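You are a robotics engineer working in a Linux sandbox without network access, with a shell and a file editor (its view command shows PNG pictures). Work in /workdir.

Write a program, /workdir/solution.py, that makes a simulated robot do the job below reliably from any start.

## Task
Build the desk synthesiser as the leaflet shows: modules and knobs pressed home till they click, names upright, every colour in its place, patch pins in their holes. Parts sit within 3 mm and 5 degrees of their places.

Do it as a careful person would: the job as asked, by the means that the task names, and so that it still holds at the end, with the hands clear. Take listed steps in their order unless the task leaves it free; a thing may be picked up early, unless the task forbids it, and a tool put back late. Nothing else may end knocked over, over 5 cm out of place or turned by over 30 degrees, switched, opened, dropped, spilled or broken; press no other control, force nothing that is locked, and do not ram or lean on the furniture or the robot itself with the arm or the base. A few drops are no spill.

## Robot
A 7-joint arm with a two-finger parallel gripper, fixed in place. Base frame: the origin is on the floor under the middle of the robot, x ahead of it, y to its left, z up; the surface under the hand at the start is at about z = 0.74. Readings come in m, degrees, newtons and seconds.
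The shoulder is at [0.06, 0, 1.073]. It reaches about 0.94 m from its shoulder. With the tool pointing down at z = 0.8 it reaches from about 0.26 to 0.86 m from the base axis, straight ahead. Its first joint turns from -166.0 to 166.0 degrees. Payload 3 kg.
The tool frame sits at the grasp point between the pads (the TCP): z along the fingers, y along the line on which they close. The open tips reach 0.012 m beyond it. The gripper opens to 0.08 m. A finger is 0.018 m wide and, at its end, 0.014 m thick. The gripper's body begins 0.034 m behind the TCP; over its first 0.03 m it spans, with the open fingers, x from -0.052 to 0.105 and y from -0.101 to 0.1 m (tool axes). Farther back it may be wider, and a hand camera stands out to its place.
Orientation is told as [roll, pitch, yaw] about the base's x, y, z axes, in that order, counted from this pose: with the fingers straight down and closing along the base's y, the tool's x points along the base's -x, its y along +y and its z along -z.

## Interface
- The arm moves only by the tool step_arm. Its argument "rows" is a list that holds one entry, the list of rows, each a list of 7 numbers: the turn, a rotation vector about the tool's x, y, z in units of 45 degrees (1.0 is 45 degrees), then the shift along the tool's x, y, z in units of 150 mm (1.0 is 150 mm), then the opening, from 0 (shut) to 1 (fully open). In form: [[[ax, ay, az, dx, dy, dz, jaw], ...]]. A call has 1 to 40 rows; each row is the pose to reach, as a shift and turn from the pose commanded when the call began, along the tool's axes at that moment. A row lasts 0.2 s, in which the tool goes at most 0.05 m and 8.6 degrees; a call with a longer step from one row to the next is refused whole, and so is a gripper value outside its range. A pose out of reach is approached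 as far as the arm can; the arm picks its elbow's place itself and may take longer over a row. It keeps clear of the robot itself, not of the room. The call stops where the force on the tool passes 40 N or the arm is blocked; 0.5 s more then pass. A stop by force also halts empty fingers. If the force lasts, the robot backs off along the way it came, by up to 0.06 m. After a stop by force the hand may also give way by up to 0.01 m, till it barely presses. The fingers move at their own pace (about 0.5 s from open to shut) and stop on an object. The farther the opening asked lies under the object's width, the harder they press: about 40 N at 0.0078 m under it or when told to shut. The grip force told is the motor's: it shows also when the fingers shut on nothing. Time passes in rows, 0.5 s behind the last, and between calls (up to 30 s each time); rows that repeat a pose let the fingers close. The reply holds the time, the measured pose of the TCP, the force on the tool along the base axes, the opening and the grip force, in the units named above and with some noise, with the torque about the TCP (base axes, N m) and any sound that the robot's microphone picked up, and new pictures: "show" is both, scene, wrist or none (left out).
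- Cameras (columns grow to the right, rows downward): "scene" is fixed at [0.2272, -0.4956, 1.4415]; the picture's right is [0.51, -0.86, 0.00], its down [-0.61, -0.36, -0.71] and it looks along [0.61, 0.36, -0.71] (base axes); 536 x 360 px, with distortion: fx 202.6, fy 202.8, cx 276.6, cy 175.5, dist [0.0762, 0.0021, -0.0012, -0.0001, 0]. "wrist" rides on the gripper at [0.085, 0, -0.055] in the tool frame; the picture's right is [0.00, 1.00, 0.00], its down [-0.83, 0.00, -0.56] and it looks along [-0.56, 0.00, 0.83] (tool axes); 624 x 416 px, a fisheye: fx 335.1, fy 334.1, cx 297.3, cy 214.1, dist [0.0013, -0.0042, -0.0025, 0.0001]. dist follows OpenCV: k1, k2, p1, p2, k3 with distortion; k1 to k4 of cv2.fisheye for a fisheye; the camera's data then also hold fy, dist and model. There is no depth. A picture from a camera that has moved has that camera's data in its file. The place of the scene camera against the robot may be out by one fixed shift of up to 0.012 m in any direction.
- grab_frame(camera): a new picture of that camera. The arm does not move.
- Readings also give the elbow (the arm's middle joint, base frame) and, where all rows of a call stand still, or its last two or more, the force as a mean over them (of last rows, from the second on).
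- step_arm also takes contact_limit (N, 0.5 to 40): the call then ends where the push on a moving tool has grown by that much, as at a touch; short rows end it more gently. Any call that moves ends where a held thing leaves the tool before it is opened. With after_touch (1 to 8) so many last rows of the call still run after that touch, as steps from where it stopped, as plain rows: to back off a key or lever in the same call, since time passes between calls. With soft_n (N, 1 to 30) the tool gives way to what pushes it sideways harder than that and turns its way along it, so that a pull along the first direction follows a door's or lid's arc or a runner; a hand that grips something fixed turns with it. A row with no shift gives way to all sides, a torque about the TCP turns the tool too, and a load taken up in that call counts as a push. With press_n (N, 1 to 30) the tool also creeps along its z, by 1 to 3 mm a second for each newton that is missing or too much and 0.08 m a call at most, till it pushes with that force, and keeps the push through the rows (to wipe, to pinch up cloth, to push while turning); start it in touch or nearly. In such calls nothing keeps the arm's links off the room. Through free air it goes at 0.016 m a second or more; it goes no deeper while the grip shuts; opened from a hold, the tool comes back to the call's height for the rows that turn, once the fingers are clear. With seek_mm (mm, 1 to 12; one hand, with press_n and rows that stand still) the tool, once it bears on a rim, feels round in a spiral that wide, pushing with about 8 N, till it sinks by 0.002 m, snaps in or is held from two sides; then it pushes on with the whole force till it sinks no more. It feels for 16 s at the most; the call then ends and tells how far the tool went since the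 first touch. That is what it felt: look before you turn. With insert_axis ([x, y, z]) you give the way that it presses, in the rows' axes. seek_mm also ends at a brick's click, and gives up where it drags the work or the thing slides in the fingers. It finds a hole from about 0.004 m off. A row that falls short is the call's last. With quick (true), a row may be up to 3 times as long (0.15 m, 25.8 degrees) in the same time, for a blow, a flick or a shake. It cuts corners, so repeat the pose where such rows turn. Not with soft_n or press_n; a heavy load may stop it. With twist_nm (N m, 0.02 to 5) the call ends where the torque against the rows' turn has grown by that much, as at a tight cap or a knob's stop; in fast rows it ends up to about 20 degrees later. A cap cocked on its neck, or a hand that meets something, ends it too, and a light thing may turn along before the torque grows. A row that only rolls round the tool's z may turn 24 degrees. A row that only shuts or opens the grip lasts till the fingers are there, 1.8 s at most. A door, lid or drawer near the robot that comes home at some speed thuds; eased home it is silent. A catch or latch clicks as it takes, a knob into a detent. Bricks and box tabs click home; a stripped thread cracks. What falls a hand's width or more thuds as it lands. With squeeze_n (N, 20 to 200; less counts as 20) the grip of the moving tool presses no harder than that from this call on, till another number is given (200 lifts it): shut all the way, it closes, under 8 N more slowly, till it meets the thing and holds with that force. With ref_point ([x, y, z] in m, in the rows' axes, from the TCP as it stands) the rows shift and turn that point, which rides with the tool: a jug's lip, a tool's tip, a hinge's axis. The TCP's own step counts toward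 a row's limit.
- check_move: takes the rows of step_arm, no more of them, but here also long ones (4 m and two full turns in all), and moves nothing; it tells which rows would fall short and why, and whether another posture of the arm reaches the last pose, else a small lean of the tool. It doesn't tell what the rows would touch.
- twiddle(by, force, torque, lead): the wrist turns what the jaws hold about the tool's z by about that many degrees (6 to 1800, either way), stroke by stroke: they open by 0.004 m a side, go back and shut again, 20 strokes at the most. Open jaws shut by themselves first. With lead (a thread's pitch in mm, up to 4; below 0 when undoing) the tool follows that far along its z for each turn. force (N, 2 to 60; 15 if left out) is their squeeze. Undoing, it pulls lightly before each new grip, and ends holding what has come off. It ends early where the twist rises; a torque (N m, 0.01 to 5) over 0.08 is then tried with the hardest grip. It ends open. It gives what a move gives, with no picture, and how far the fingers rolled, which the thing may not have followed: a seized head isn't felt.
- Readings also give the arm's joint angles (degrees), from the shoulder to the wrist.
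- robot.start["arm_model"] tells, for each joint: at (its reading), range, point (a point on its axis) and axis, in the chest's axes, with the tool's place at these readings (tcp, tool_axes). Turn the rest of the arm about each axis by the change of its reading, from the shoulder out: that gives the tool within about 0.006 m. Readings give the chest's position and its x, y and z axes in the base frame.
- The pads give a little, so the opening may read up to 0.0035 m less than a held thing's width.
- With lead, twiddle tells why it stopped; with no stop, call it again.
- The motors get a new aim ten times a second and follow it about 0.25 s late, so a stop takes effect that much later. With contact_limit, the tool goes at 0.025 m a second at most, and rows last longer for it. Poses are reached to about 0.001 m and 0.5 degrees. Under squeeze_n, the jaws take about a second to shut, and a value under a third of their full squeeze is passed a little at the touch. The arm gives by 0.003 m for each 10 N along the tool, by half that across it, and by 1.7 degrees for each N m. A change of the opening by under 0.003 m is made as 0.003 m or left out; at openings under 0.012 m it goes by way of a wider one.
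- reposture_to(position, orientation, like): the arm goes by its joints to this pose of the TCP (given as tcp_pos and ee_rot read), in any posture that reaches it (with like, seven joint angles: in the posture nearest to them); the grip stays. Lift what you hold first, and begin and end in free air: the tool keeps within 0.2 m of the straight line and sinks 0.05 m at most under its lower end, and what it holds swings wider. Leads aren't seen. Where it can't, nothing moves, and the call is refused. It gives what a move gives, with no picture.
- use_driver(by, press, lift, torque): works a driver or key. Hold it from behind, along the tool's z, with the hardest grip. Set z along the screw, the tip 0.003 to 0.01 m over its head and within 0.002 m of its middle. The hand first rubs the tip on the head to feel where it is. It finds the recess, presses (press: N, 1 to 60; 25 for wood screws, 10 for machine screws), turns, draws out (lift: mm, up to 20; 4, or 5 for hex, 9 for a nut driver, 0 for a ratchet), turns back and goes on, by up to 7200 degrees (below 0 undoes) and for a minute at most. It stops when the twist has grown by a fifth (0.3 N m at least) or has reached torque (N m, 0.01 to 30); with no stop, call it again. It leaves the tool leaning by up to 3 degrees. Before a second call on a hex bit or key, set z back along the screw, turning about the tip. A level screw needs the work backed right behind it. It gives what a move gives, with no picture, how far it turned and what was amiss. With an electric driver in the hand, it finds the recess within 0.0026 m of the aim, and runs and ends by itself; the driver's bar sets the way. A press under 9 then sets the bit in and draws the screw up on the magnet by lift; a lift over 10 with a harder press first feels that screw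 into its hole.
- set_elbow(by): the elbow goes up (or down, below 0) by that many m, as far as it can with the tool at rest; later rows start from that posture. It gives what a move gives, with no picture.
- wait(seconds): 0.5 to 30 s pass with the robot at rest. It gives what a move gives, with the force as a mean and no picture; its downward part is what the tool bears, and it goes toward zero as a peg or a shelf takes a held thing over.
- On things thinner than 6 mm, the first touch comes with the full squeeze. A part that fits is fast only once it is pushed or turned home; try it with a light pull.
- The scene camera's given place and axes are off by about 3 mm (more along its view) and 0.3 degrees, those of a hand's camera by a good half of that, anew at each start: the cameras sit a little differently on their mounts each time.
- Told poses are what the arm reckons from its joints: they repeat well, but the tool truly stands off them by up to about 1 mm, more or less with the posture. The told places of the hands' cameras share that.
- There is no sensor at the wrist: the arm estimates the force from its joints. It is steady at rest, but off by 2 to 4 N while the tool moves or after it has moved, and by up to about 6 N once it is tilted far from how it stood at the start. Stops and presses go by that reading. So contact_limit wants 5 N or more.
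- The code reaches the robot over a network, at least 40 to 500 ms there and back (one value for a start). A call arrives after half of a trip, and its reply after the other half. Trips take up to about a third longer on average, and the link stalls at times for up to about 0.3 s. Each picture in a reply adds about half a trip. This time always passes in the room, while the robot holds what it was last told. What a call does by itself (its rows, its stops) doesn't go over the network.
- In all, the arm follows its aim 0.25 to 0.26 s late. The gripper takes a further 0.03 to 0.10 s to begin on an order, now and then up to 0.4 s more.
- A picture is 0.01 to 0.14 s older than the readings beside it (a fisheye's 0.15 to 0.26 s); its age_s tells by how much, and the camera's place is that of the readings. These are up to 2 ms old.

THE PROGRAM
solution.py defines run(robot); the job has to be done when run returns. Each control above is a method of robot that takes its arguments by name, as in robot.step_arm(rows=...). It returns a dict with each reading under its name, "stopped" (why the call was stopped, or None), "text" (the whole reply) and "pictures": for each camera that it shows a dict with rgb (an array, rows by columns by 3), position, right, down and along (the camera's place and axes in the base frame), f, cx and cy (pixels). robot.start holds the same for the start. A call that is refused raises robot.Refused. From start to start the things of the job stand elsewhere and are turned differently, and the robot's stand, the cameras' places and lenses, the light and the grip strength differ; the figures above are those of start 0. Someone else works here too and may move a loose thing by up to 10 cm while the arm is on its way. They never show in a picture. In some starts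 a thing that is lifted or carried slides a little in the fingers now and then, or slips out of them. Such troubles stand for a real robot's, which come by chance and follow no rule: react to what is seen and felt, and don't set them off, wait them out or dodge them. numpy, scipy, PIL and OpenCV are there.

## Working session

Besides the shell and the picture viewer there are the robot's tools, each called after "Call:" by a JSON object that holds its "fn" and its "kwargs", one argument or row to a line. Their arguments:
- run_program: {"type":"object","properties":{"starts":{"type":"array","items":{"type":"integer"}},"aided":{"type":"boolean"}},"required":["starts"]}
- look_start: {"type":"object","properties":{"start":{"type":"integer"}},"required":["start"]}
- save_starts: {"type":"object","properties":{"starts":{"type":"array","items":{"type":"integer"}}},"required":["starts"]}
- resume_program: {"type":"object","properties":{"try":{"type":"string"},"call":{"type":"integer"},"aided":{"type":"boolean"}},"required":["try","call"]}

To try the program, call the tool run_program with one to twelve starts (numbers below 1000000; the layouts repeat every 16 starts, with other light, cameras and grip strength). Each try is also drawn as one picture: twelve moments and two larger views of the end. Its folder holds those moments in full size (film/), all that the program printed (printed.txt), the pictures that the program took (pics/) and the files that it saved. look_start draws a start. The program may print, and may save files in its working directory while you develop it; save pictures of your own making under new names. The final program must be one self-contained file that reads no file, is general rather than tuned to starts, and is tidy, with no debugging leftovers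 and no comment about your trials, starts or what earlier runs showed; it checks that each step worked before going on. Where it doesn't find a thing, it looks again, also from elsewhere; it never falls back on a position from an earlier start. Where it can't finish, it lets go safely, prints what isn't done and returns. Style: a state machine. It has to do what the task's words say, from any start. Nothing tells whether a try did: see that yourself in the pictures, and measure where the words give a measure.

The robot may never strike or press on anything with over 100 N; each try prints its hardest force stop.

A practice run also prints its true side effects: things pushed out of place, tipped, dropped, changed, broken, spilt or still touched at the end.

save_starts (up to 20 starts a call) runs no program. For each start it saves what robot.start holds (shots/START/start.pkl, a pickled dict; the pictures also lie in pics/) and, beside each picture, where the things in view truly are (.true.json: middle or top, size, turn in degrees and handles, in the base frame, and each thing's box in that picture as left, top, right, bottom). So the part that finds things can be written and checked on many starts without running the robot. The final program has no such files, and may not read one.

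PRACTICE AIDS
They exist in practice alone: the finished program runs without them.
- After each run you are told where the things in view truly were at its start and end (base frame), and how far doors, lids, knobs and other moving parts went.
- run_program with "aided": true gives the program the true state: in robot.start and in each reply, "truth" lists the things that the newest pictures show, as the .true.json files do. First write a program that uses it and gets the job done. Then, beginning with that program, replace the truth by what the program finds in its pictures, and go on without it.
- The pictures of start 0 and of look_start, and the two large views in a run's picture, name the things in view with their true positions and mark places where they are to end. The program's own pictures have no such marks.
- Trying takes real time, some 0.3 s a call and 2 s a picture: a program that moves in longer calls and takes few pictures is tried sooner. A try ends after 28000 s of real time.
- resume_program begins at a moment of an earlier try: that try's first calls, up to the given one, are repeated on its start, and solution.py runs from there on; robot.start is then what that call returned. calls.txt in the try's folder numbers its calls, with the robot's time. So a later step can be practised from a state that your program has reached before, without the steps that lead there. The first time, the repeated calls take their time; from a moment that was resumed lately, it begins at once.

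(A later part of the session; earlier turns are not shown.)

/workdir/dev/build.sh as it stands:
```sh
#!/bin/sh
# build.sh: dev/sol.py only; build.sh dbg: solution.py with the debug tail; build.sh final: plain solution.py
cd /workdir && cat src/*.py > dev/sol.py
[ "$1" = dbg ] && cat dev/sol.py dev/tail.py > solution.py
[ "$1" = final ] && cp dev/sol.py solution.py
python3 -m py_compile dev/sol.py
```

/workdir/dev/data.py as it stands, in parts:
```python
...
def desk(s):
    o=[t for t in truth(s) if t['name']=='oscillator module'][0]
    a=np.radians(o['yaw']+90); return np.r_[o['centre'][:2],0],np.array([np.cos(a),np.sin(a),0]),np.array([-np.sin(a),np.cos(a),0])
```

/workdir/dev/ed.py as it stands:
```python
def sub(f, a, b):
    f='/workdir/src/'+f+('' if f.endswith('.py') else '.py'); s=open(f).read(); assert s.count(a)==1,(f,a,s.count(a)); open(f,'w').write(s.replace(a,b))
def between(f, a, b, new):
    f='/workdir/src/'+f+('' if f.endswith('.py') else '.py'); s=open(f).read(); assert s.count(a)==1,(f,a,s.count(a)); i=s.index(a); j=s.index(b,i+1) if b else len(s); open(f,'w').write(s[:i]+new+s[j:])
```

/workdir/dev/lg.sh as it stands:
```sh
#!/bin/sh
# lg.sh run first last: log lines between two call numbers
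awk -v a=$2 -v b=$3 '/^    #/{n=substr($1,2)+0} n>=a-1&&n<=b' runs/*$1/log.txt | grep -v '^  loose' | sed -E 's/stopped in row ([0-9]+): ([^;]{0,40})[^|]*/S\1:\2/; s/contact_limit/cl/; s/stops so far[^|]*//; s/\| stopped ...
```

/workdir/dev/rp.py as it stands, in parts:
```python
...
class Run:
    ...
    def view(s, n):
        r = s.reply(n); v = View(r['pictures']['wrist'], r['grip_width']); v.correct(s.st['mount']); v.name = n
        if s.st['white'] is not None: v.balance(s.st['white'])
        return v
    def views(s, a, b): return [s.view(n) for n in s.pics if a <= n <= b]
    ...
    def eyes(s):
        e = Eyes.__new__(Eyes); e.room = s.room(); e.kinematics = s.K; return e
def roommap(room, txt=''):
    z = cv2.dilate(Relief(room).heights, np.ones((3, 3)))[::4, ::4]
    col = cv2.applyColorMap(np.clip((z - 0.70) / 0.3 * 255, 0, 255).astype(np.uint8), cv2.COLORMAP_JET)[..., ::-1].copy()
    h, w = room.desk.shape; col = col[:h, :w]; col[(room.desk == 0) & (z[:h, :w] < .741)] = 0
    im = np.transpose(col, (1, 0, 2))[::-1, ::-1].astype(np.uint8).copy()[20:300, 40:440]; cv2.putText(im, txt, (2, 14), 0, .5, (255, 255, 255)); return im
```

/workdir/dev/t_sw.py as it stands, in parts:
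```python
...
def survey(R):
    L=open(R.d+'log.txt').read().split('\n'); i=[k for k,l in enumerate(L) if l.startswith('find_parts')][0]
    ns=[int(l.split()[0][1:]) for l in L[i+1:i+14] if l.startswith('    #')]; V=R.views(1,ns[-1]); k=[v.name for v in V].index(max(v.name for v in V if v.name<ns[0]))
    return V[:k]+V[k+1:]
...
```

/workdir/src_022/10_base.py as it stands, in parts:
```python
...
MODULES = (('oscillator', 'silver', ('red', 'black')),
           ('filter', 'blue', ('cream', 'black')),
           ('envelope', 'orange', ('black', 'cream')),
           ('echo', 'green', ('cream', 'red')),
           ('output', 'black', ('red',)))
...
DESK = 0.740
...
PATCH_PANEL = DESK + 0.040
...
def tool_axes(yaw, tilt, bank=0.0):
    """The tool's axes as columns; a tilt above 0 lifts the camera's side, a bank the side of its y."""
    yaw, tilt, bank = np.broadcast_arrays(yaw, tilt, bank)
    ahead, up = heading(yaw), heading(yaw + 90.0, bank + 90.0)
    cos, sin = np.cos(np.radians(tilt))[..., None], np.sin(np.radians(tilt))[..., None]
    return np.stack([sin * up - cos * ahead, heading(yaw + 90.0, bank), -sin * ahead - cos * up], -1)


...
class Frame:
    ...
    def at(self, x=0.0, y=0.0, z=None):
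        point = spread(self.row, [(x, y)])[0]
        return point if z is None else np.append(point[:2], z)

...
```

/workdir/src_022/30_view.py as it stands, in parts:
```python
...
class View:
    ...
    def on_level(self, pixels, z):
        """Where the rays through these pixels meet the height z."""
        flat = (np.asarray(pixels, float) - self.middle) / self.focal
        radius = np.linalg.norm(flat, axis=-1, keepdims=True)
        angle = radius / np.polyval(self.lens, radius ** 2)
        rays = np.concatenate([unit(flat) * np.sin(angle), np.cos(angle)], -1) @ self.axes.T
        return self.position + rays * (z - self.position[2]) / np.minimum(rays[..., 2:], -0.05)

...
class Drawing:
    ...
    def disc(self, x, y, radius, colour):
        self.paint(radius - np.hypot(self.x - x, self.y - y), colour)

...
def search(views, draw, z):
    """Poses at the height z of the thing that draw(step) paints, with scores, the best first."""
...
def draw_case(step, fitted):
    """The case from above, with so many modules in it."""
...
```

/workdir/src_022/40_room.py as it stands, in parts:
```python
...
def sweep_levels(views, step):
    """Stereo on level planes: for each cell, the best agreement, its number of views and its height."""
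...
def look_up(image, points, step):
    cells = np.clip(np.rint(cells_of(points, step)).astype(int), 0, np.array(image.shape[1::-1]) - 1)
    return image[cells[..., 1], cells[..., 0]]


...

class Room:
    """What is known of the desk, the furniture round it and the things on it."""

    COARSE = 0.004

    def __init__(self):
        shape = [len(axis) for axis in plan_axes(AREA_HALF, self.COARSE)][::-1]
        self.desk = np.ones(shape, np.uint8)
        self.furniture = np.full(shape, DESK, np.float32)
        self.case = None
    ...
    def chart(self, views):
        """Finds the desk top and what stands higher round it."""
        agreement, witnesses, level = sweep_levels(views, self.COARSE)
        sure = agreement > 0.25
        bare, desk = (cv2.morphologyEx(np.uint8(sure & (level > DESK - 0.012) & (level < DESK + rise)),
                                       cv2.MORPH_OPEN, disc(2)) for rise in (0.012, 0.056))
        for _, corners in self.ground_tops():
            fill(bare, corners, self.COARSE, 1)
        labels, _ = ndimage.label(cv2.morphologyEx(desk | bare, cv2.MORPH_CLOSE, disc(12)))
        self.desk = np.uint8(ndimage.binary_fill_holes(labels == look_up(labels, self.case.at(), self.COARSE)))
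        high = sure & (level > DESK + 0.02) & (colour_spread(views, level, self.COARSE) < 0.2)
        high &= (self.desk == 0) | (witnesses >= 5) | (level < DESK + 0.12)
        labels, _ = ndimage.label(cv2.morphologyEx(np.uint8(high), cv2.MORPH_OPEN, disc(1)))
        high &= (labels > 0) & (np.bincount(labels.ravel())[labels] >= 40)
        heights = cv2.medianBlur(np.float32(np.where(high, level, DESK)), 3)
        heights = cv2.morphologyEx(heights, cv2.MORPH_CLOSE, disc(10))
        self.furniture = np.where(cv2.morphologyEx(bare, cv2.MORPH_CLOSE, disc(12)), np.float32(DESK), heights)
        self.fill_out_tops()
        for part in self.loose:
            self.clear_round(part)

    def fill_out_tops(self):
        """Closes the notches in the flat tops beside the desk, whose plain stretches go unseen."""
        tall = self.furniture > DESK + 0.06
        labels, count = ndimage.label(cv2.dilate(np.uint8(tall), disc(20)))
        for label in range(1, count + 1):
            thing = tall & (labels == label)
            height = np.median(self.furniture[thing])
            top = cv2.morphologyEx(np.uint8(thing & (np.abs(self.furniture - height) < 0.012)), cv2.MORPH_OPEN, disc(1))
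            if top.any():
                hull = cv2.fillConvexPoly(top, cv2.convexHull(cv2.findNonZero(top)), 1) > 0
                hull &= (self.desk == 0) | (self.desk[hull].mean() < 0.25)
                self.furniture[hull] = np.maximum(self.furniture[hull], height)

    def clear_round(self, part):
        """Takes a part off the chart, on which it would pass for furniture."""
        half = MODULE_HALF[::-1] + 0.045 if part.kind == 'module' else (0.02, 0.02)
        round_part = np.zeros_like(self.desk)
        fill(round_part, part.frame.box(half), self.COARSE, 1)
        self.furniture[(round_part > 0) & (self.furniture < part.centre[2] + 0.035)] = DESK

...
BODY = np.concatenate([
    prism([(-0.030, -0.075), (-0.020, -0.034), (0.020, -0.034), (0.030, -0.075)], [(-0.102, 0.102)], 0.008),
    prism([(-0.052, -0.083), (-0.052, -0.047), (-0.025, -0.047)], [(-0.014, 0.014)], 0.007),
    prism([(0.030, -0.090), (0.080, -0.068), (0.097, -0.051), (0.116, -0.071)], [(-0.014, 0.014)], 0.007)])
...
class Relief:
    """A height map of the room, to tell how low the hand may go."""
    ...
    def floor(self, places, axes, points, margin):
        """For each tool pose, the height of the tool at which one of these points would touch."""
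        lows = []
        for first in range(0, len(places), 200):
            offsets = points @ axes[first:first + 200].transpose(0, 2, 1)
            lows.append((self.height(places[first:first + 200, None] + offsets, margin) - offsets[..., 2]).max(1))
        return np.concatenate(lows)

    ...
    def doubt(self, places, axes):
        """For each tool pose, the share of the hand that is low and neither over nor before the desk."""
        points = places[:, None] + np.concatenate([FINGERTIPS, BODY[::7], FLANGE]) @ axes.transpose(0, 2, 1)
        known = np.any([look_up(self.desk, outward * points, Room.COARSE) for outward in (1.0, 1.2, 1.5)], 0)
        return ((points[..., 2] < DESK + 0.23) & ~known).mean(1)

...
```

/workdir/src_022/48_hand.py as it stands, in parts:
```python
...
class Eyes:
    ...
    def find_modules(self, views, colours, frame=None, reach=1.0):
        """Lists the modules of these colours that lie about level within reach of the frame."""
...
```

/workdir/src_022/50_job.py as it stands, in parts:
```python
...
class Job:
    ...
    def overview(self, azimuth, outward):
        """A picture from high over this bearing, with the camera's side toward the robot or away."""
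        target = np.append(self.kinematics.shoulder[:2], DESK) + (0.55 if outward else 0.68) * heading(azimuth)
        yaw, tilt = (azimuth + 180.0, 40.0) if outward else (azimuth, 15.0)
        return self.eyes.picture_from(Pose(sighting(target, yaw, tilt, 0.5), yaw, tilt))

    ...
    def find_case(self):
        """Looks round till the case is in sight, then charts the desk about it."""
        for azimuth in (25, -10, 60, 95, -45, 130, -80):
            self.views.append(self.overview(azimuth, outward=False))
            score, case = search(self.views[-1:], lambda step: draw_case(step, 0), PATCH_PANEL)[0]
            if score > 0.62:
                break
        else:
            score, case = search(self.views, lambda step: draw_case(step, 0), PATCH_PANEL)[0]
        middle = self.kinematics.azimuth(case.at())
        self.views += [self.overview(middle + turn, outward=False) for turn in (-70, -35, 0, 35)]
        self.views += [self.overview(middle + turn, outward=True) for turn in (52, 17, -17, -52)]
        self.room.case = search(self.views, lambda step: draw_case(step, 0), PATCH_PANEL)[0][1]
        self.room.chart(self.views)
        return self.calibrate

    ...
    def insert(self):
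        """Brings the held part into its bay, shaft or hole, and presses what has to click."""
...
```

View /workdir/v/a.png

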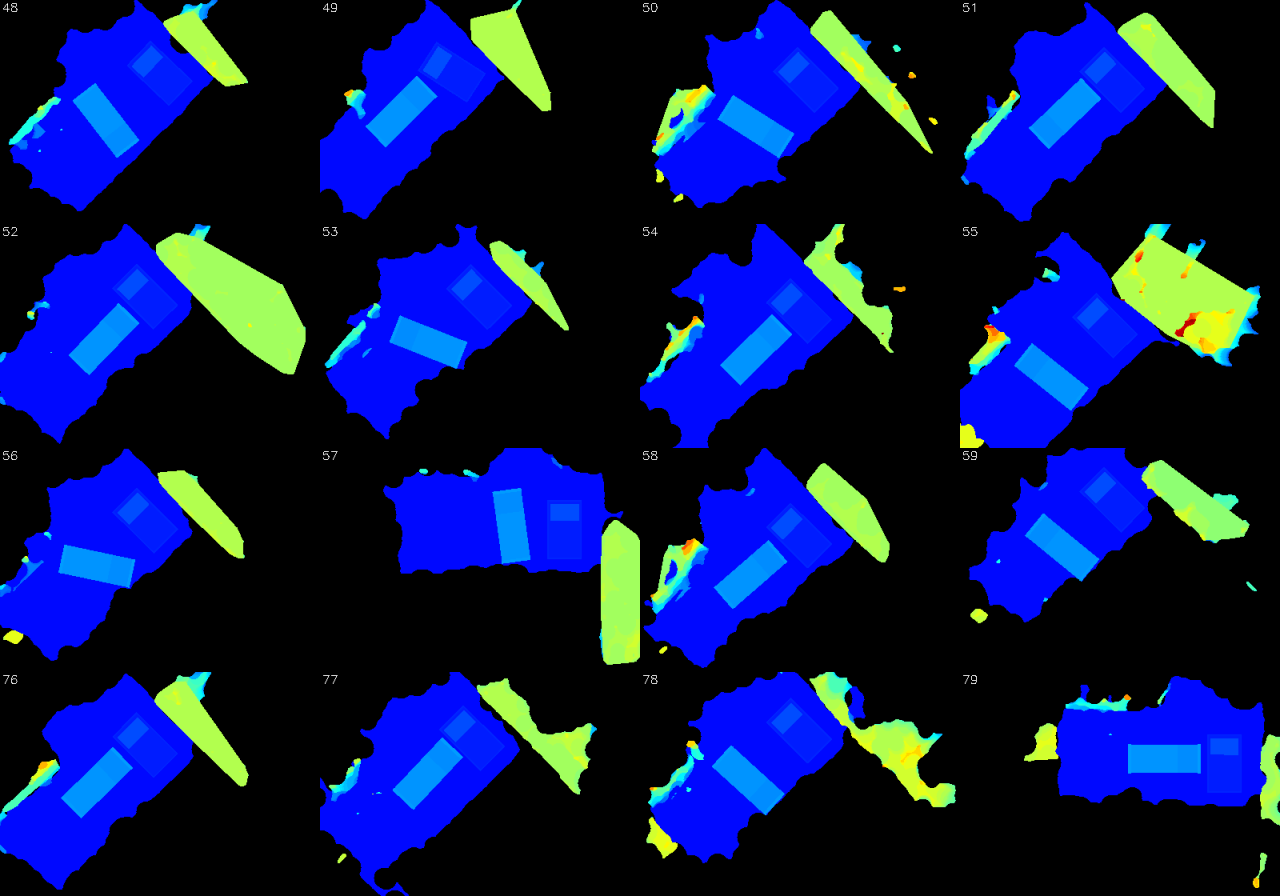

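```bash
cd /workdir/dev && cat > /tmp/a.py <<'E'
import sys; sys.path.insert(0,'/workdir/dev')
from t_sw import *
R=Run('022_start57'); v=R.view(137); print(v.position)
for px in ((215,48),(212,5),(400,75),(600,140)): print(px, v.on_level(np.array(px,float),0.86))
V=survey(R); print([w.name for w in V])
room=R.room()
a,n,l=sweep_levels(V,0.004)
def show(z,lo,hi):
    col=cv2.applyColorMap(np.clip((z-lo)/(hi-lo)*255,0,255).astype(np.uint8),cv2.COLORMAP_JET)[...,::-1]
    return cv2.resize(np.transpose(col,(1,0,2))[::-1,::-1][20:220,300:475].copy(),None,fx=2.3,fy=2.3,interpolation=cv2.INTER_NEAREST)
L=show(l,.68,1.0); L[cv2.resize(np.transpose(np.uint8(a<.25))[::-1,::-1][20:220,300:475].copy(),L.shape[1::-1],interpolation=cv2.INTER_NEAREST)>0]=0
cv2.imwrite('/workdir/v/a.png',np.hstack([show(a,0,.8),show(n,0,10),L])[...,::-1])
E
python3 /tmp/a.py
```

```text
[ 0.7862 -0.4756  0.9665]
(215, 48) [ 0.8186 -0.5147  0.86  ]
(212, 5) [ 0.823  -0.5316  0.86  ]
(400, 75) [ 0.7562 -0.5134  0.86  ]
(600, 140) [ 0.6538 -0.5131  0.86  ]
[1, 2, 4, 5, 6, 7, 8, 10, 11, 13, 14, 16, 17, 19, 20, 22, 23, 24, 25, 26, 28, 30, 32, 33, 34, 36, 37, 39, 40]
```

View /workdir/v/a.png

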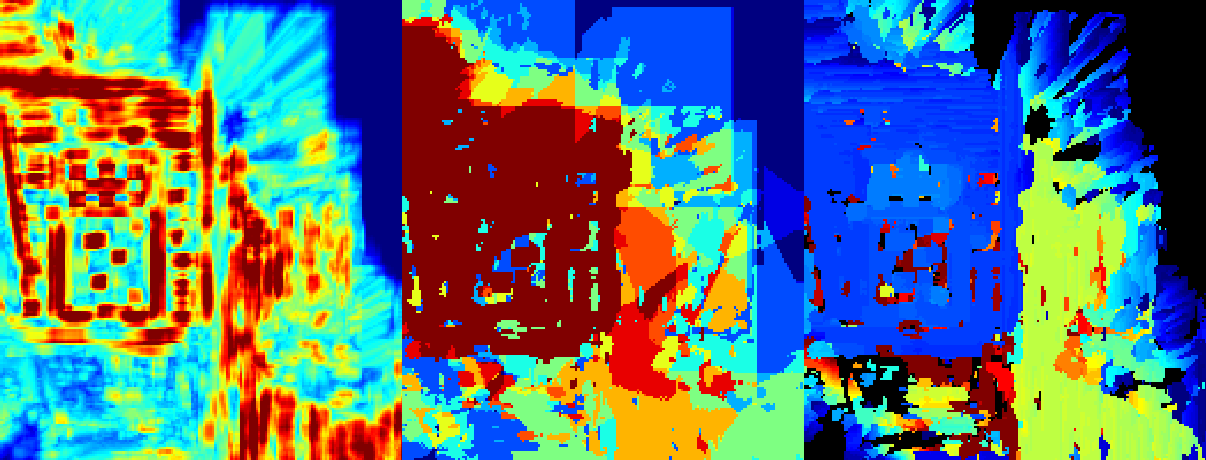

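```bash
cd /workdir/dev && grep -n -A8 'def survey' t_sw.py; cat > /tmp/e.py <<'E'
from ed import *
sub('40_room','''        self.desk = np.uint8(ndimage.binary_fill_holes(labels == look_up(labels, self.case.at(), self.COARSE)))
''','''        desk = ndimage.binary_fill_holes(labels == look_up(labels, self.case.at(), self.COARSE))
        self.desk = cv2.morphologyEx(np.uint8(desk), cv2.MORPH_OPEN, disc(8))
''')
sub('40_room','''        """Closes the notches in the flat tops beside the desk, whose plain stretches go unseen."""''','''        """Squares out the flat tops beside the desk, whose plain stretches and far ends go unseen."""''')
sub('40_room','''                hull = cv2.fillConvexPoly(top, cv2.convexHull(cv2.findNonZero(top)), 1) > 0
                hull &= (self.desk == 0) | (self.desk[hull].mean() < 0.25)
''','''                cells = cv2.findNonZero(top)
                hull = cv2.fillConvexPoly(top, cv2.convexHull(cells), 1) > 0
                hull &= (self.desk == 0) | (self.desk[hull].mean() < 0.25)
                middle, size, turn = cv2.minAreaRect(cells)
                size = np.array(size) + 0.24 / self.COARSE * (np.array(size) == max(*size, 0.25 / self.COARSE))
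                box = cv2.fillConvexPoly(top, np.int32(cv2.boxPoints((middle, tuple(size), turn))), 1) > 0
                hull |= box & (self.desk == 0)
''')
sub('50_job','''        for azimuth in (25, -10, 60, 95, -45, 130, -80):
            self.views.append(self.overview(azimuth, outward=False))
            score, case = search(self.views[-1:], lambda step: draw_case(step, 0), PATCH_PANEL)[0]
            if score > 0.62:
                break
        else:
            score, case = search(self.views, lambda step: draw_case(step, 0), PATCH_PANEL)[0]
        middle = self.kinematics.azimuth(case.at())
        self.views += [self.overview(middle + turn, outward=False) for turn in (-70, -35, 0, 35)]
''','''        glances = []
        for azimuth in (25, -10, 60, 95, -45, 130, -80):
            glances.append(self.overview(azimuth, outward=False))
            score, case = search(glances[-1:], lambda step: draw_case(step, 0), PATCH_PANEL)[0]
            if score > 0.62:
                break
        else:
            score, case = search(glances, lambda step: draw_case(step, 0), PATCH_PANEL)[0]
        middle = self.kinematics.azimuth(case.at())
        self.views = [self.overview(middle + turn, outward=False) for turn in (-70, -35, 0, 35)]
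''')
E
PYTHONPATH=. python3 /tmp/e.py; cd ..; sh dev/build.sh; sh dev/lg.sh 022_start57 1 41 110 | head -60
```

```text
21:def survey(R):
22-    L=open(R.d+'log.txt').read().split('\n'); i=[k for k,l in enumerate(L) if l.startswith('find_parts')][0]
23-    ns=[int(l.split()[0][1:]) for l in L[i+1:i+14] if l.startswith('    #')]; V=R.views(1,ns[-1]); k=[v.name for v in V].index(max(v.name for v in V if v.name<ns[0]))
24-    return V[:k]+V[k+1:]
25-def show(a,lo,hi,mask=None):
26-    c=cv2.applyColorMap(np.clip((a-lo)/(hi-lo)*255,0,255).astype(np.uint8),cv2.COLORMAP_JET)[...,::-1].copy()
27-    if mask is not None: c[~mask]=0
28-    return np.transpose(c,(1,0,2))[::-1,::-1][20:300,40:440]
29-if __name__=='__main__':
find_case [None try None]
    #1 step n14  PIC t4 [0.5888, 0.247, 1.1363] F[-0.5, -1.0, 0.0] w0.0799  
    #2 step n24  PIC t10 [0.194, -0.567, 1.1367] F[0.1, -0.8, 0.2] w0.0799  
    #3 set_ n0  t11 [0.1936, -0.5668, 1.1373] F[0.1, -0.4, 0.2] w0.0799  out of reach, approached as far as th
    #4 step n1  PIC t12 [0.1938, -0.5668, 1.1374] F[0.1, -0.6, 0.5] w0.0799  
    #5 step n10  PIC t14 [0.4975, -0.3872, 1.1349] F[-0.7, -1.1, 0.2] w0.0799  
    #6 step n10  PIC t17 [0.6383, -0.0648, 1.1377] F[-1.3, -1.4, 0.7] w0.0799  
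    #7 step n10  PIC t20 [0.5729, 0.2778, 1.1372] F[-0.7, -0.4, 0.6] w0.0799  
    #8 step n28  PIC t26 [0.3886, 0.3349, 1.1404] F[-0.5, 0.4, 1.3] w0.0799  
    #9 set_ n0  t27 [0.3886, 0.3348, 1.1406] F[-0.1, 0.3, 1.6] w0.0799  out of reach, approached as far as the
    #10 step n1  PIC t28 [0.3886, 0.3348, 1.1406] F[-0.2, 0.2, 1.4] w0.0799  
    #11 step n9  PIC t30 [0.522, 0.0846, 1.1396] F[0.3, 1.1, -0.1] w0.0799  
    #12 set_ n0  t31 [0.5219, 0.0855, 1.1397] F[-0.4, 0.7, -1.1] w0.0799  out of reach, approached as far as t
    #13 step n1  PIC t32 [0.5219, 0.0854, 1.1398] F[-0.4, 0.6, -1.2] w0.0799  
    #14 step n8  PIC t34 [0.4906, -0.1875, 1.1392] F[-0.3, 2.5, 0.3] w0.0799  
    #15 set_ n0  t36 [0.4906, -0.1873, 1.1392] F[0.1, 0.9, -0.3] w0.0799  out of reach, approached as far as t
    #16 step n1  PIC t36 [0.4905, -0.1874, 1.1392] F[-0.3, 0.9, -0.3] w0.0799  
    #17 step n9  PIC t39 [0.3045, -0.3994, 1.1401] F[0.7, 2.9, 1.7] w0.0799  
    #18 set_ n0  t40 [0.3048, -0.3992, 1.14] F[0.8, 2.6, 1.7] w0.0799  out of reach, approached as far as the 
    #19 step n1  PIC t41 [0.3047, -0.3992, 1.1401] F[0.7, 2.8, 1.5] w0.0799  
  cpu 8
calibrate [None try None]
    #20 step n16  PIC t51 [0.7026, -0.0516, 0.9402] F[0.6, 1.1, -0.8] w0.0799  
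    #21 set_ n0  t53 [0.7026, -0.0514, 0.9399] F[0.1, 0.6, 0.5] w0.0799  out of reach, approached as far as th
    #22 step n1  PIC t54 [0.7026, -0.0517, 0.9399] F[0.0, 0.7, 0.4] w0.0799  
    #23 step n25  PIC t59 [0.8019, -0.0487, 0.874] F[-0.6, -0.3, 0.5] w0.0799  
    #24 step n11  PIC t62 [0.7547, -0.0584, 0.9522] F[-0.8, 0.0, 0.4] w0.0799  
    #25 step n11  PIC t65 [0.8033, -0.0705, 0.8924] F[0.4, 0.1, 1.1] w0.0799  
    #26 step n15  PIC t69 [0.8147, -0.0656, 0.8941] F[-0.3, 0.6, 0.3] w0.0799  
    #27 set_ n0  t70 [0.8146, -0.0651, 0.8938] F[-0.1, 0.7, 0.4] w0.0799  out of reach, approached as far as t
    #28 step n1  PIC t71 [0.8146, -0.0652, 0.8936] F[0.0, 0.6, 0.5] w0.0799  
    #29 step n11  PIC t75 [0.7009, -0.0475, 0.9411] F[0.7, 0.8, 0.4] w0.0799  
  case [ 0.6819 -0.0691  0.78    7.4466] mount [ 0.0005 -0.0004  0.0012  0.0008  0.0044  0.0009]
find_parts [None try None]
    #30 step n15  PIC t109 [0.548, -0.4237, 0.9501] F[-0.5, -0.8, 1.2] w0.0799  
    #31 set_ n0  t110 [0.548, -0.4236, 0.9504] F[-1.2, -1.0, 0.4] w0.0799  out of reach, approached as far as 
    #32 step n1  PIC t111 [0.5479, -0.4237, 0.9501] F[-1.2, -0.7, 0.4] w0.0799  
    #33 step n6  PIC t113 [0.5477, -0.2422, 0.9493] F[-0.5, -1.7, 0.9] w0.0799  
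    #34 step n22  PIC t118 [0.6947, -0.4201, 0.9485] F[-0.6, -0.5, 0.5] w0.0799  
    #35 set_ n0  t119 [0.6945, -0.4202, 0.9489] F[0.0, -0.2, 1.4] w0.0799  out of reach, approached as far as 
    #36 step n1  PIC t120 [0.6945, -0.4202, 0.9489] F[0.0, -0.1, 1.4] w0.0799  
    #37 step n6  PIC t122 [0.6061, -0.262, 0.9484] F[-0.5, -0.2, 1.5] w0.0799  
    #38 step n40  t131 [0.6065, -0.2625, 0.9494] F[1.1, 0.4, 0.6] w0.0799  
    #39 step n9  PIC t133 [0.8257, -0.2493, 0.949] F[-0.4, -0.3, -1.4] w0.0799  
    #40 step n6  PIC t135 [0.7344, -0.4059, 0.9489] F[1.0, -0.3, 0.3] w0.0799  
  tray [  0.6638  -0.3347   0.749  269.9177]
  cpu 54
choose [None try None]
  part silver module [0.738  0.2941 0.7751] ax[-0. -0. -1.] q0.68 f0 slant 0 yaw -0
inspect [oscillator module try 0]
    #41 step n20  PIC t160 [0.7136, 0.35, 0.9074] F[0.0, 0.2, 0.1] w0.0799  
```

```bash
cd /workdir/dev && cat > t_chart2.py <<'E'
from t_sw import *
from multiprocessing import Pool
def true_survey(R, glances):
    L=open(R.d+'log.txt').read().split('\n')
    def first(name):
        i=[k for k,l in enumerate(L) if l.startswith(name)][0]
        return int([l for l in L[i:] if l.startswith('    #')][0].split()[0][1:])
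    a,b,c=first('calibrate'),first('find_parts'),first('choose')
    ns=[n for n in R.pics if n<c and R.calls[n+1][0]!='set_elbow']
    over=[n for n in ns if n<a]; cal=[n for n in ns if a<=n<b][1:-1]; close=[n for n in ns if n>=b]
    over=over if glances else over[-8:]
    return [R.view(n) for n in over+cal],[R.view(n) for n in close]
def one(st):
    R=Run(st); out=st
    for g in (True,False):
        V,C=true_survey(R,g); room=R.room(); e=R.eyes(); e.room=room; room.chart(V+C); e.find_modules(V,[m[1] for m in MODULES])
        out+=' | '+' '.join(f'{p.colour[:2]}{p.quality:.2f}' for p in sorted(room.loose,key=lambda p:p.colour))
    room.loose=[]; rel=Relief(room)
    ns=[i for i,c in enumerate(R.calls) if not isinstance(c[2],str)]
    P=np.array([R.calls[i][2]['tcp_pos'] for i in ns]); A=np.array([Rotation.from_euler('xyz',R.calls[i][2]['ee_rot'],degrees=True).as_matrix()@tool_axes(0.,0.) for i in ns])
    old=Relief(R.room())
    print(out,'doubt',(old.doubt(P,A)>0).sum(),(rel.doubt(P,A)>0).sum(),'inside',(rel.floor(P,A,BODY,.005)>P[:,2]+.003).sum(),flush=True)
    return cv2.resize(roommap(room,st[-2:]),(320,224),interpolation=cv2.INTER_AREA)
if __name__=='__main__':
    ims=Pool(2).map(one,sys.argv[1:],1)
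    while len(ims)%4: ims.append(0*ims[0])
    cv2.imwrite('/workdir/v/a.png',np.vstack([np.hstack(ims[i:i+4]) for i in range(0,len(ims),4)])[...,::-1])
E
OMP_NUM_THREADS=1 timeout 570 python3 t_chart2.py 022_start48 022_start49 020_start50 022_start51 019_start52 022_start53 017_start54 019_start55 020_start56 022_start57 022_start58 020_start59 020_start76 018_start77 018_start78 018_start79
```

```text
022_start49 | bl0.65 bl0.73 gr0.73 or0.70 si0.73 | bl0.65 bl0.73 gr0.73 or0.70 si0.73 doubt 7 18 inside 0
022_start48 | bl0.62 bl0.70 gr0.65 or0.69 si0.63 | bl0.62 bl0.70 gr0.65 or0.69 si0.63 doubt 70 76 inside 8
022_start51 | bl0.72 gr0.71 or0.71 si0.70 | bl0.72 gr0.71 or0.71 si0.70 doubt 23 20 inside 0
020_start50 | bl0.62 bl0.68 gr0.69 or0.67 si0.66 | bl0.62 bl0.68 gr0.69 or0.67 si0.66 doubt 31 52 inside 16
022_start53 | bl0.63 bl0.73 gr0.71 or0.66 si0.68 | bl0.63 bl0.73 gr0.71 or0.66 si0.68 doubt 36 43 inside 3
017_start54 | bl0.64 bl0.73 gr0.68 or0.65 si0.68 | bl0.64 bl0.73 gr0.68 or0.65 si0.68 doubt 17 25 inside 6
020_start56 | bl0.62 bl0.71 gr0.67 or0.68 si0.66 | bl0.62 bl0.71 gr0.67 or0.68 si0.66 doubt 24 28 inside 54
022_start57 | bl0.65 bl0.69 gr0.73 or0.73 si0.68 | bl0.66 bl0.71 gr0.70 or0.70 si0.67 doubt 10 13 inside 0
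022_start58 | bl0.63 bl0.73 gr0.68 or0.63 si0.66 | bl0.63 bl0.73 gr0.68 or0.63 si0.66 doubt 24 28 inside 0
020_start59 | bl0.57 bl0.70 gr0.62 or0.56 si0.65 | bl0.61 bl0.70 gr0.62 or0.56 si0.65 doubt 39 12 inside 43
020_start76 | bl0.65 bl0.72 gr0.73 or0.70 si0.72 | bl0.65 bl0.72 gr0.73 or0.70 si0.72 doubt 14 8 inside 59
018_start77 | bl0.67 bl0.70 gr0.69 or0.64 si0.67 | bl0.67 bl0.70 gr0.69 or0.64 si0.67 doubt 36 23 inside 0
018_start78 | bl0.62 bl0.67 gr0.70 or0.69 si0.72 | bl0.62 bl0.67 gr0.70 or0.69 si0.72 doubt 13 13 inside 0
018_start79 | bl0.63 bl0.74 gr0.71 or0.71 si0.68 | bl0.64 bl0.70 gr0.70 or0.64 si0.65 doubt 18 15 inside 5multiprocessing.pool.RemoteTraceback: 
"""
Traceback (most recent call last):
  File "/workdir/dev/t_chart2.py", line 16, in one
    V,C=true_survey(R,g); room=R.room(); e=R.eyes(); e.room=room; room.chart(V+C); e.find_modules(V,[m[1] for m in MODULES])
        ~~~~~~~~~~~^^^^^
  File "/workdir/dev/t_chart2.py", line 8, in true_survey
    a,b,c=first('calibrate'),first('find_parts'),first('choose')
                                                 ~~~~~^^^^^^^^^^
  File "/workdir/dev/t_chart2.py", line 6, in first
    i=[k for k,l in enumerate(L) if l.startswith(name)][0]
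      ~~~~~~~~~~~~~~~~~~~~~~~~~~~~~~~~~~~~~~~~~~~~~~~~~^^^
IndexError: list index out of range
"""

The above exception was the direct cause of the following exception:

Traceback (most recent call last):
  File "/workdir/dev/t_chart2.py", line 25, in <module>
    ims=Pool(2).map(one,sys.argv[1:],1)
IndexError: list index out of range
```

View /workdir/v/a.png

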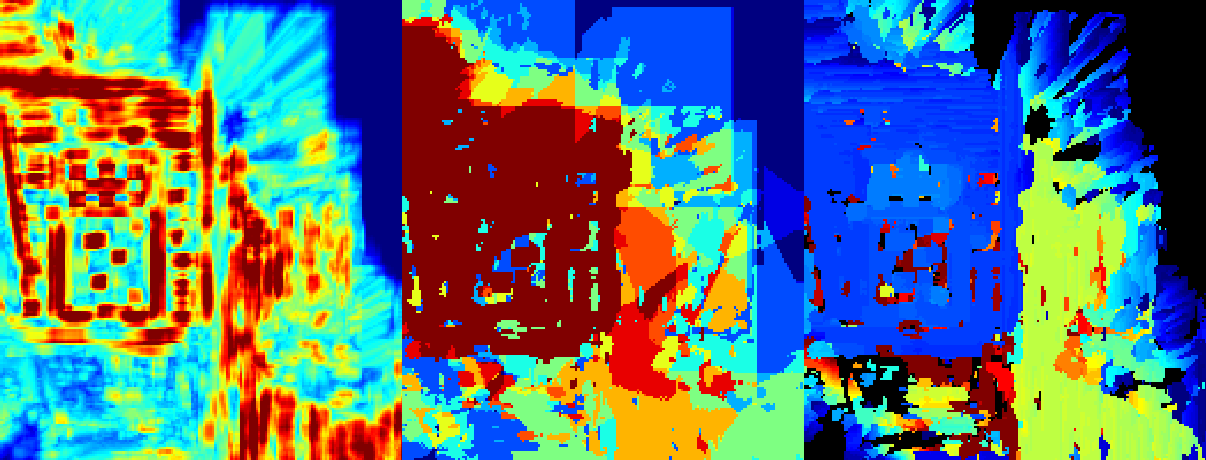

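```bash
cd /workdir/dev && sed -i 's/for g in (True,False):/for g in (False,):/' t_chart2.py && sed -i "s/(rel.floor(P,A,BODY,.005)>P\[:,2\]+.003).sum(),flush/(old.floor(P,A,BODY,.005)>P[:,2]+.003).sum(),(rel.floor(P,A,BODY,.005)>P[:,2]+.003).sum(),flush/" t_chart2.py && OMP_NUM_THREADS=1 timeout 570 python3 t_chart2.py 022_start48 022_start49 020_start50 022_start51 018_start68 022_start53 017_start54 018_start71 020_start56 022_start57 022_start58 020_start59 020_start76 018_start77 018_start78 018_start79 | cut -c1-12,48-
```

```text
022_start48 3 doubt 70 76 inside 0 8
022_start49 3 doubt 7 18 inside 0 0
022_start51  23 20 inside 0 0
020_start50 6 doubt 31 52 inside 0 16
018_start68 5 doubt 16 13 inside 0 0
022_start53 8 doubt 36 43 inside 3 3
017_start54 8 doubt 17 25 inside 0 6
018_start71 7 doubt 28 29 inside 6 0
020_start56 6 doubt 24 28 inside 0 54
022_start57 7 doubt 10 13 inside 0 0
022_start58 6 doubt 24 28 inside 0 0
020_start59 5 doubt 39 12 inside 0 43
020_start76 2 doubt 14 8 inside 1 59
018_start77 7 doubt 36 23 inside 0 0
018_start78 2 doubt 13 13 inside 1 0
018_start79 5 doubt 18 15 inside 3 5
```

View /workdir/v/a.png

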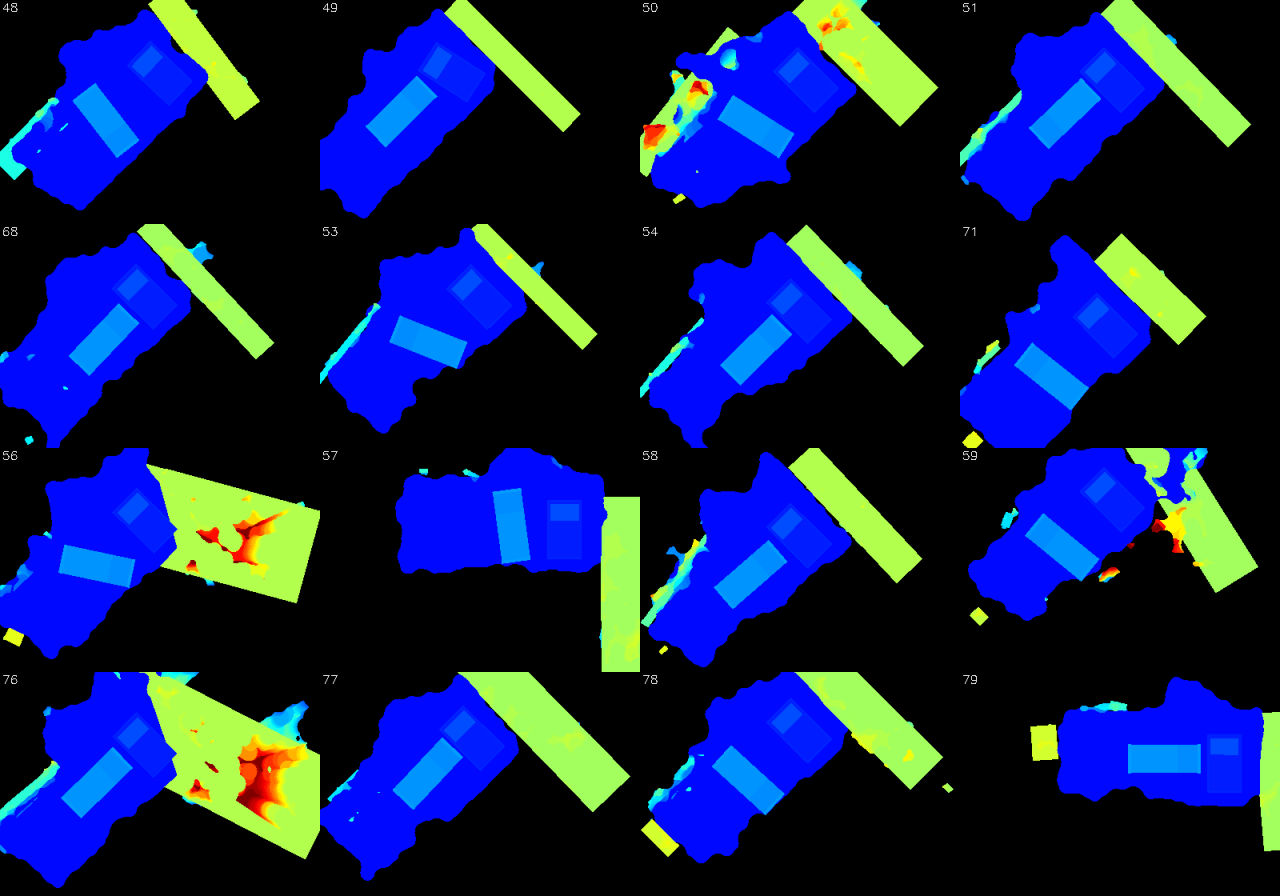

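```bash
cd /workdir/dev && python3 - <<'E'
s=open('t_chart2.py').read()
s=s.replace("ns=[n for n in R.pics if n<c and R.calls[n+1][0]!='set_elbow']","ns=[n for n,m in zip(R.pics,R.pics[1:]) if n<c and np.linalg.norm(np.subtract(R.calls[n][2]['tcp_pos'],R.calls[m][2]['tcp_pos']))>0.004]")
s=s.replace("(320,224)","(256,179)").replace("%4","%5").replace("i+4]","i+5]").replace("len(ims),4","len(ims),5")
s=s.replace("; e.find_modules(V,[m[1] for m in MODULES])","")
open('t_chart2.py','w').write(s)
E
OMP_NUM_THREADS=1 timeout 570 python3 t_chart2.py 020_start48 020_start50 020_start53 020_start56 020_start59 020_start76 019_start48 019_start49 019_start50 019_start51 019_start53 019_start56 019_start57 018_start64 018_start73 018_start74 018_start76 017_start49 017_start50 017_start51 017_start53 017_start55 017_start56 017_start57 017_start59 | tr '\n' ';' | sed 's/ | //g'
```

```text
020_start50 doubt 31 35 inside 0 4;020_start48 doubt 33 55 inside 0 12;020_start53 doubt 37 37 inside 3 3;020_start56 doubt 24 25 inside 0 0;020_start59 doubt 39 34 inside 0 4;020_start76 doubt 14 14 inside 1 5;018_start64 doubt 30 28 inside 0 0;018_start73 doubt 14 9 inside 0 0;018_start74 doubt 12 14 inside 1 0;018_start76 doubt 27 12 inside 0 8;017_start49 doubt 19 16 inside 0 4;017_start50 doubt 206 206 inside 0 4;017_start51 doubt 12 11 inside 0 4;017_start53 doubt 11 11 inside 3 3;017_start56 doubt 22 19 inside 0 4;017_start59 doubt 16 23 inside 0 0;multiprocessing.pool.RemoteTraceback: 
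"""
Traceback (most recent call last):
  File "/workdir/dev/t_chart2.py", line 16, in one
    V,C=true_survey(R,g); room=R.room(); e=R.eyes(); e.room=room; room.chart(V+C)
        ~~~~~~~~~~~^^^^^
  File "/workdir/dev/t_chart2.py", line 8, in true_survey
    a,b,c=first('calibrate'),first('find_parts'),first('choose')
                                                 ~~~~~^^^^^^^^^^
  File "/workdir/dev/t_chart2.py", line 6, in first
    i=[k for k,l in enumerate(L) if l.startswith(name)][0]
      ~~~~~~~~~~~~~~~~~~~~~~~~~~~~~~~~~~~~~~~~~~~~~~~~~^^^
IndexError: list index out of range
"""

The above exception was the direct cause of the following exception:

Traceback (most recent call last):
  File "/workdir/dev/t_chart2.py", line 25, in <module>
    ims=Pool(2).map(one,sys.argv[1:],1)
IndexError: list index out of range
```

View /workdir/v/a.png

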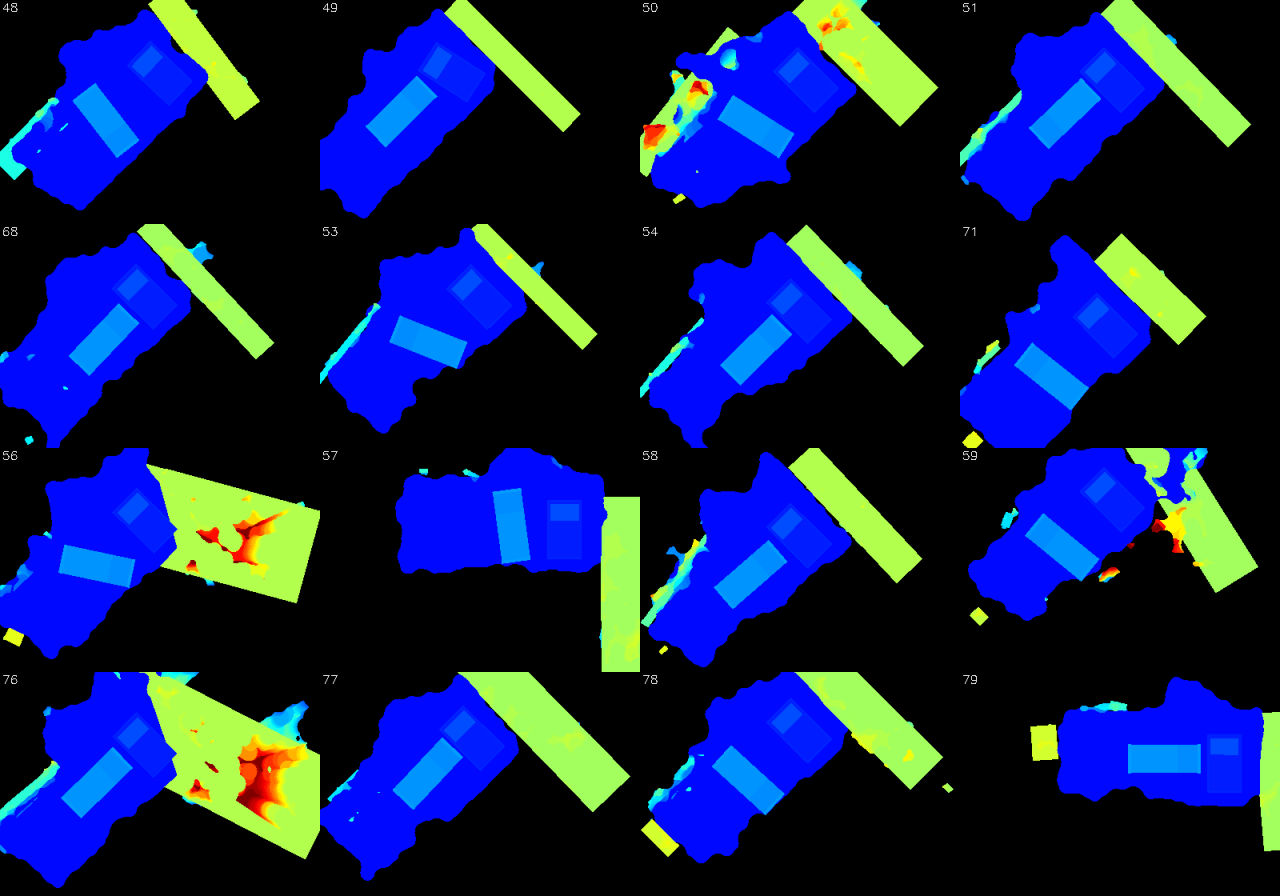

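```bash
cd /workdir/dev && rm /workdir/v/a.png; OMP_NUM_THREADS=1 timeout 570 python3 t_chart2.py 020_start48 020_start50 020_start53 020_start56 020_start59 020_start76 018_start64 018_start73 018_start74 018_start76 017_start49 017_start50 017_start51 017_start56 017_start59 >/dev/null; ls /workdir/v/a.png
```

```text
/workdir/v/a.png
```

View /workdir/v/a.png

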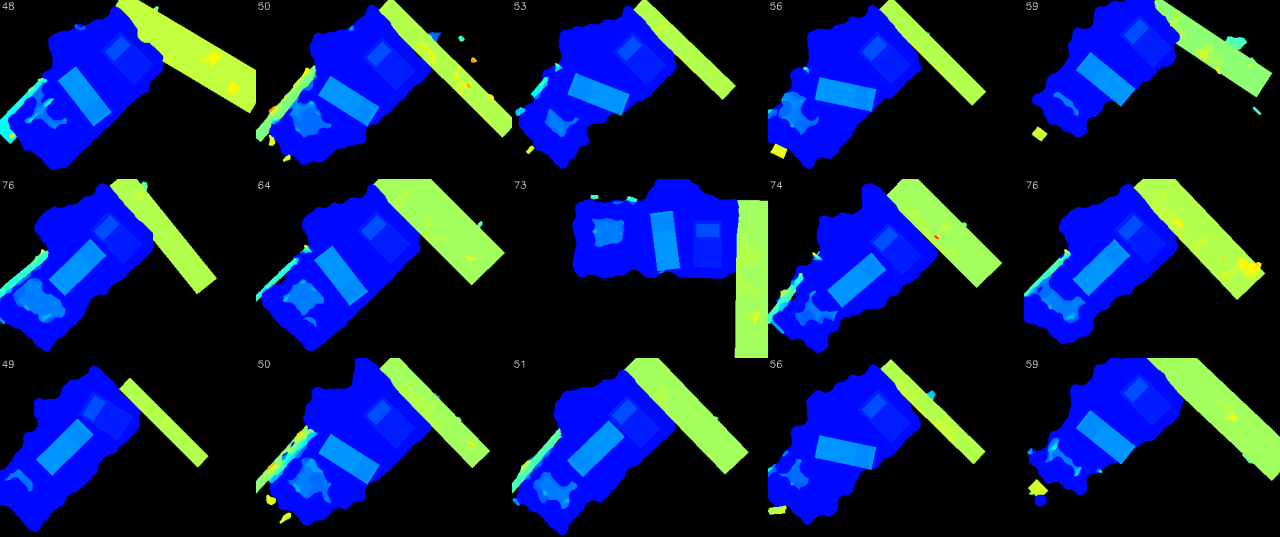

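```bash
cd /workdir/dev && cat > /tmp/e.py <<'E'
from ed import *
between('40_room','    def fill_out_tops(self):','    def clear_round(self, part):','''    def fill_out_tops(self):
        """Squares out the flat tops beside the desk, whose plain stretches and far ends go unseen."""
        tall = self.furniture > DESK + 0.06
        labels, count = ndimage.label(cv2.dilate(np.uint8(tall), disc(20)))
        for label in range(1, count + 1):
            thing = tall & (labels == label)
            height = np.median(self.furniture[thing])
            top = cv2.morphologyEx(np.uint8(thing & (np.abs(self.furniture - height) < 0.012)), cv2.MORPH_OPEN, disc(1))
            if top.any():
                whole = hull_of(top)
                whole &= (self.desk == 0) | (self.desk[whole].mean() < 0.25)
                whole |= box_round(top, 0.25 / self.COARSE, 0.12 / self.COARSE) & ~hull_of(self.desk)
                self.furniture[whole] = np.maximum(self.furniture[whole], height)

''')
sub('40_room','''class Room:
''','''def hull_of(cells):
    return cv2.fillConvexPoly(cells.copy(), cv2.convexHull(cv2.findNonZero(cells)), 1) > 0


def box_round(cells, long, beyond):
    """The least rectangle round the cells, drawn out at both ends if it is at least so long."""
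    middle, sides, turn = cv2.minAreaRect(cv2.findNonZero(cells))
    sides = tuple(side + 2 * beyond * (side == max(*sides, long)) for side in sides)
    return cv2.fillConvexPoly(cells.copy(), np.int32(cv2.boxPoints((middle, sides, turn))), 1) > 0


class Room:
''')
E
PYTHONPATH=. python3 /tmp/e.py; cd ..; sh dev/build.sh dbg; grep -n -B2 -A3 'def clear_round' src/40_room.py; cd dev; OMP_NUM_THREADS=1 python3 t_chart2.py 020_start48 022_start57 020_start59 020_start76
```

```text
134-                self.furniture[whole] = np.maximum(self.furniture[whole], height)
135-
136:    def clear_round(self, part):
137-        """Takes a part off the chart, on which it would pass for furniture."""
138-        half = MODULE_HALF[::-1] + 0.045 if part.kind == 'module' else (0.02, 0.02)
139-        round_part = np.zeros_like(self.desk)
022_start57 |  doubt 10 13 inside 0 0
020_start48 |  doubt 33 55 inside 0 0
020_start59 |  doubt 39 34 inside 0 0
020_start76 |  doubt 14 14 inside 1 1
```

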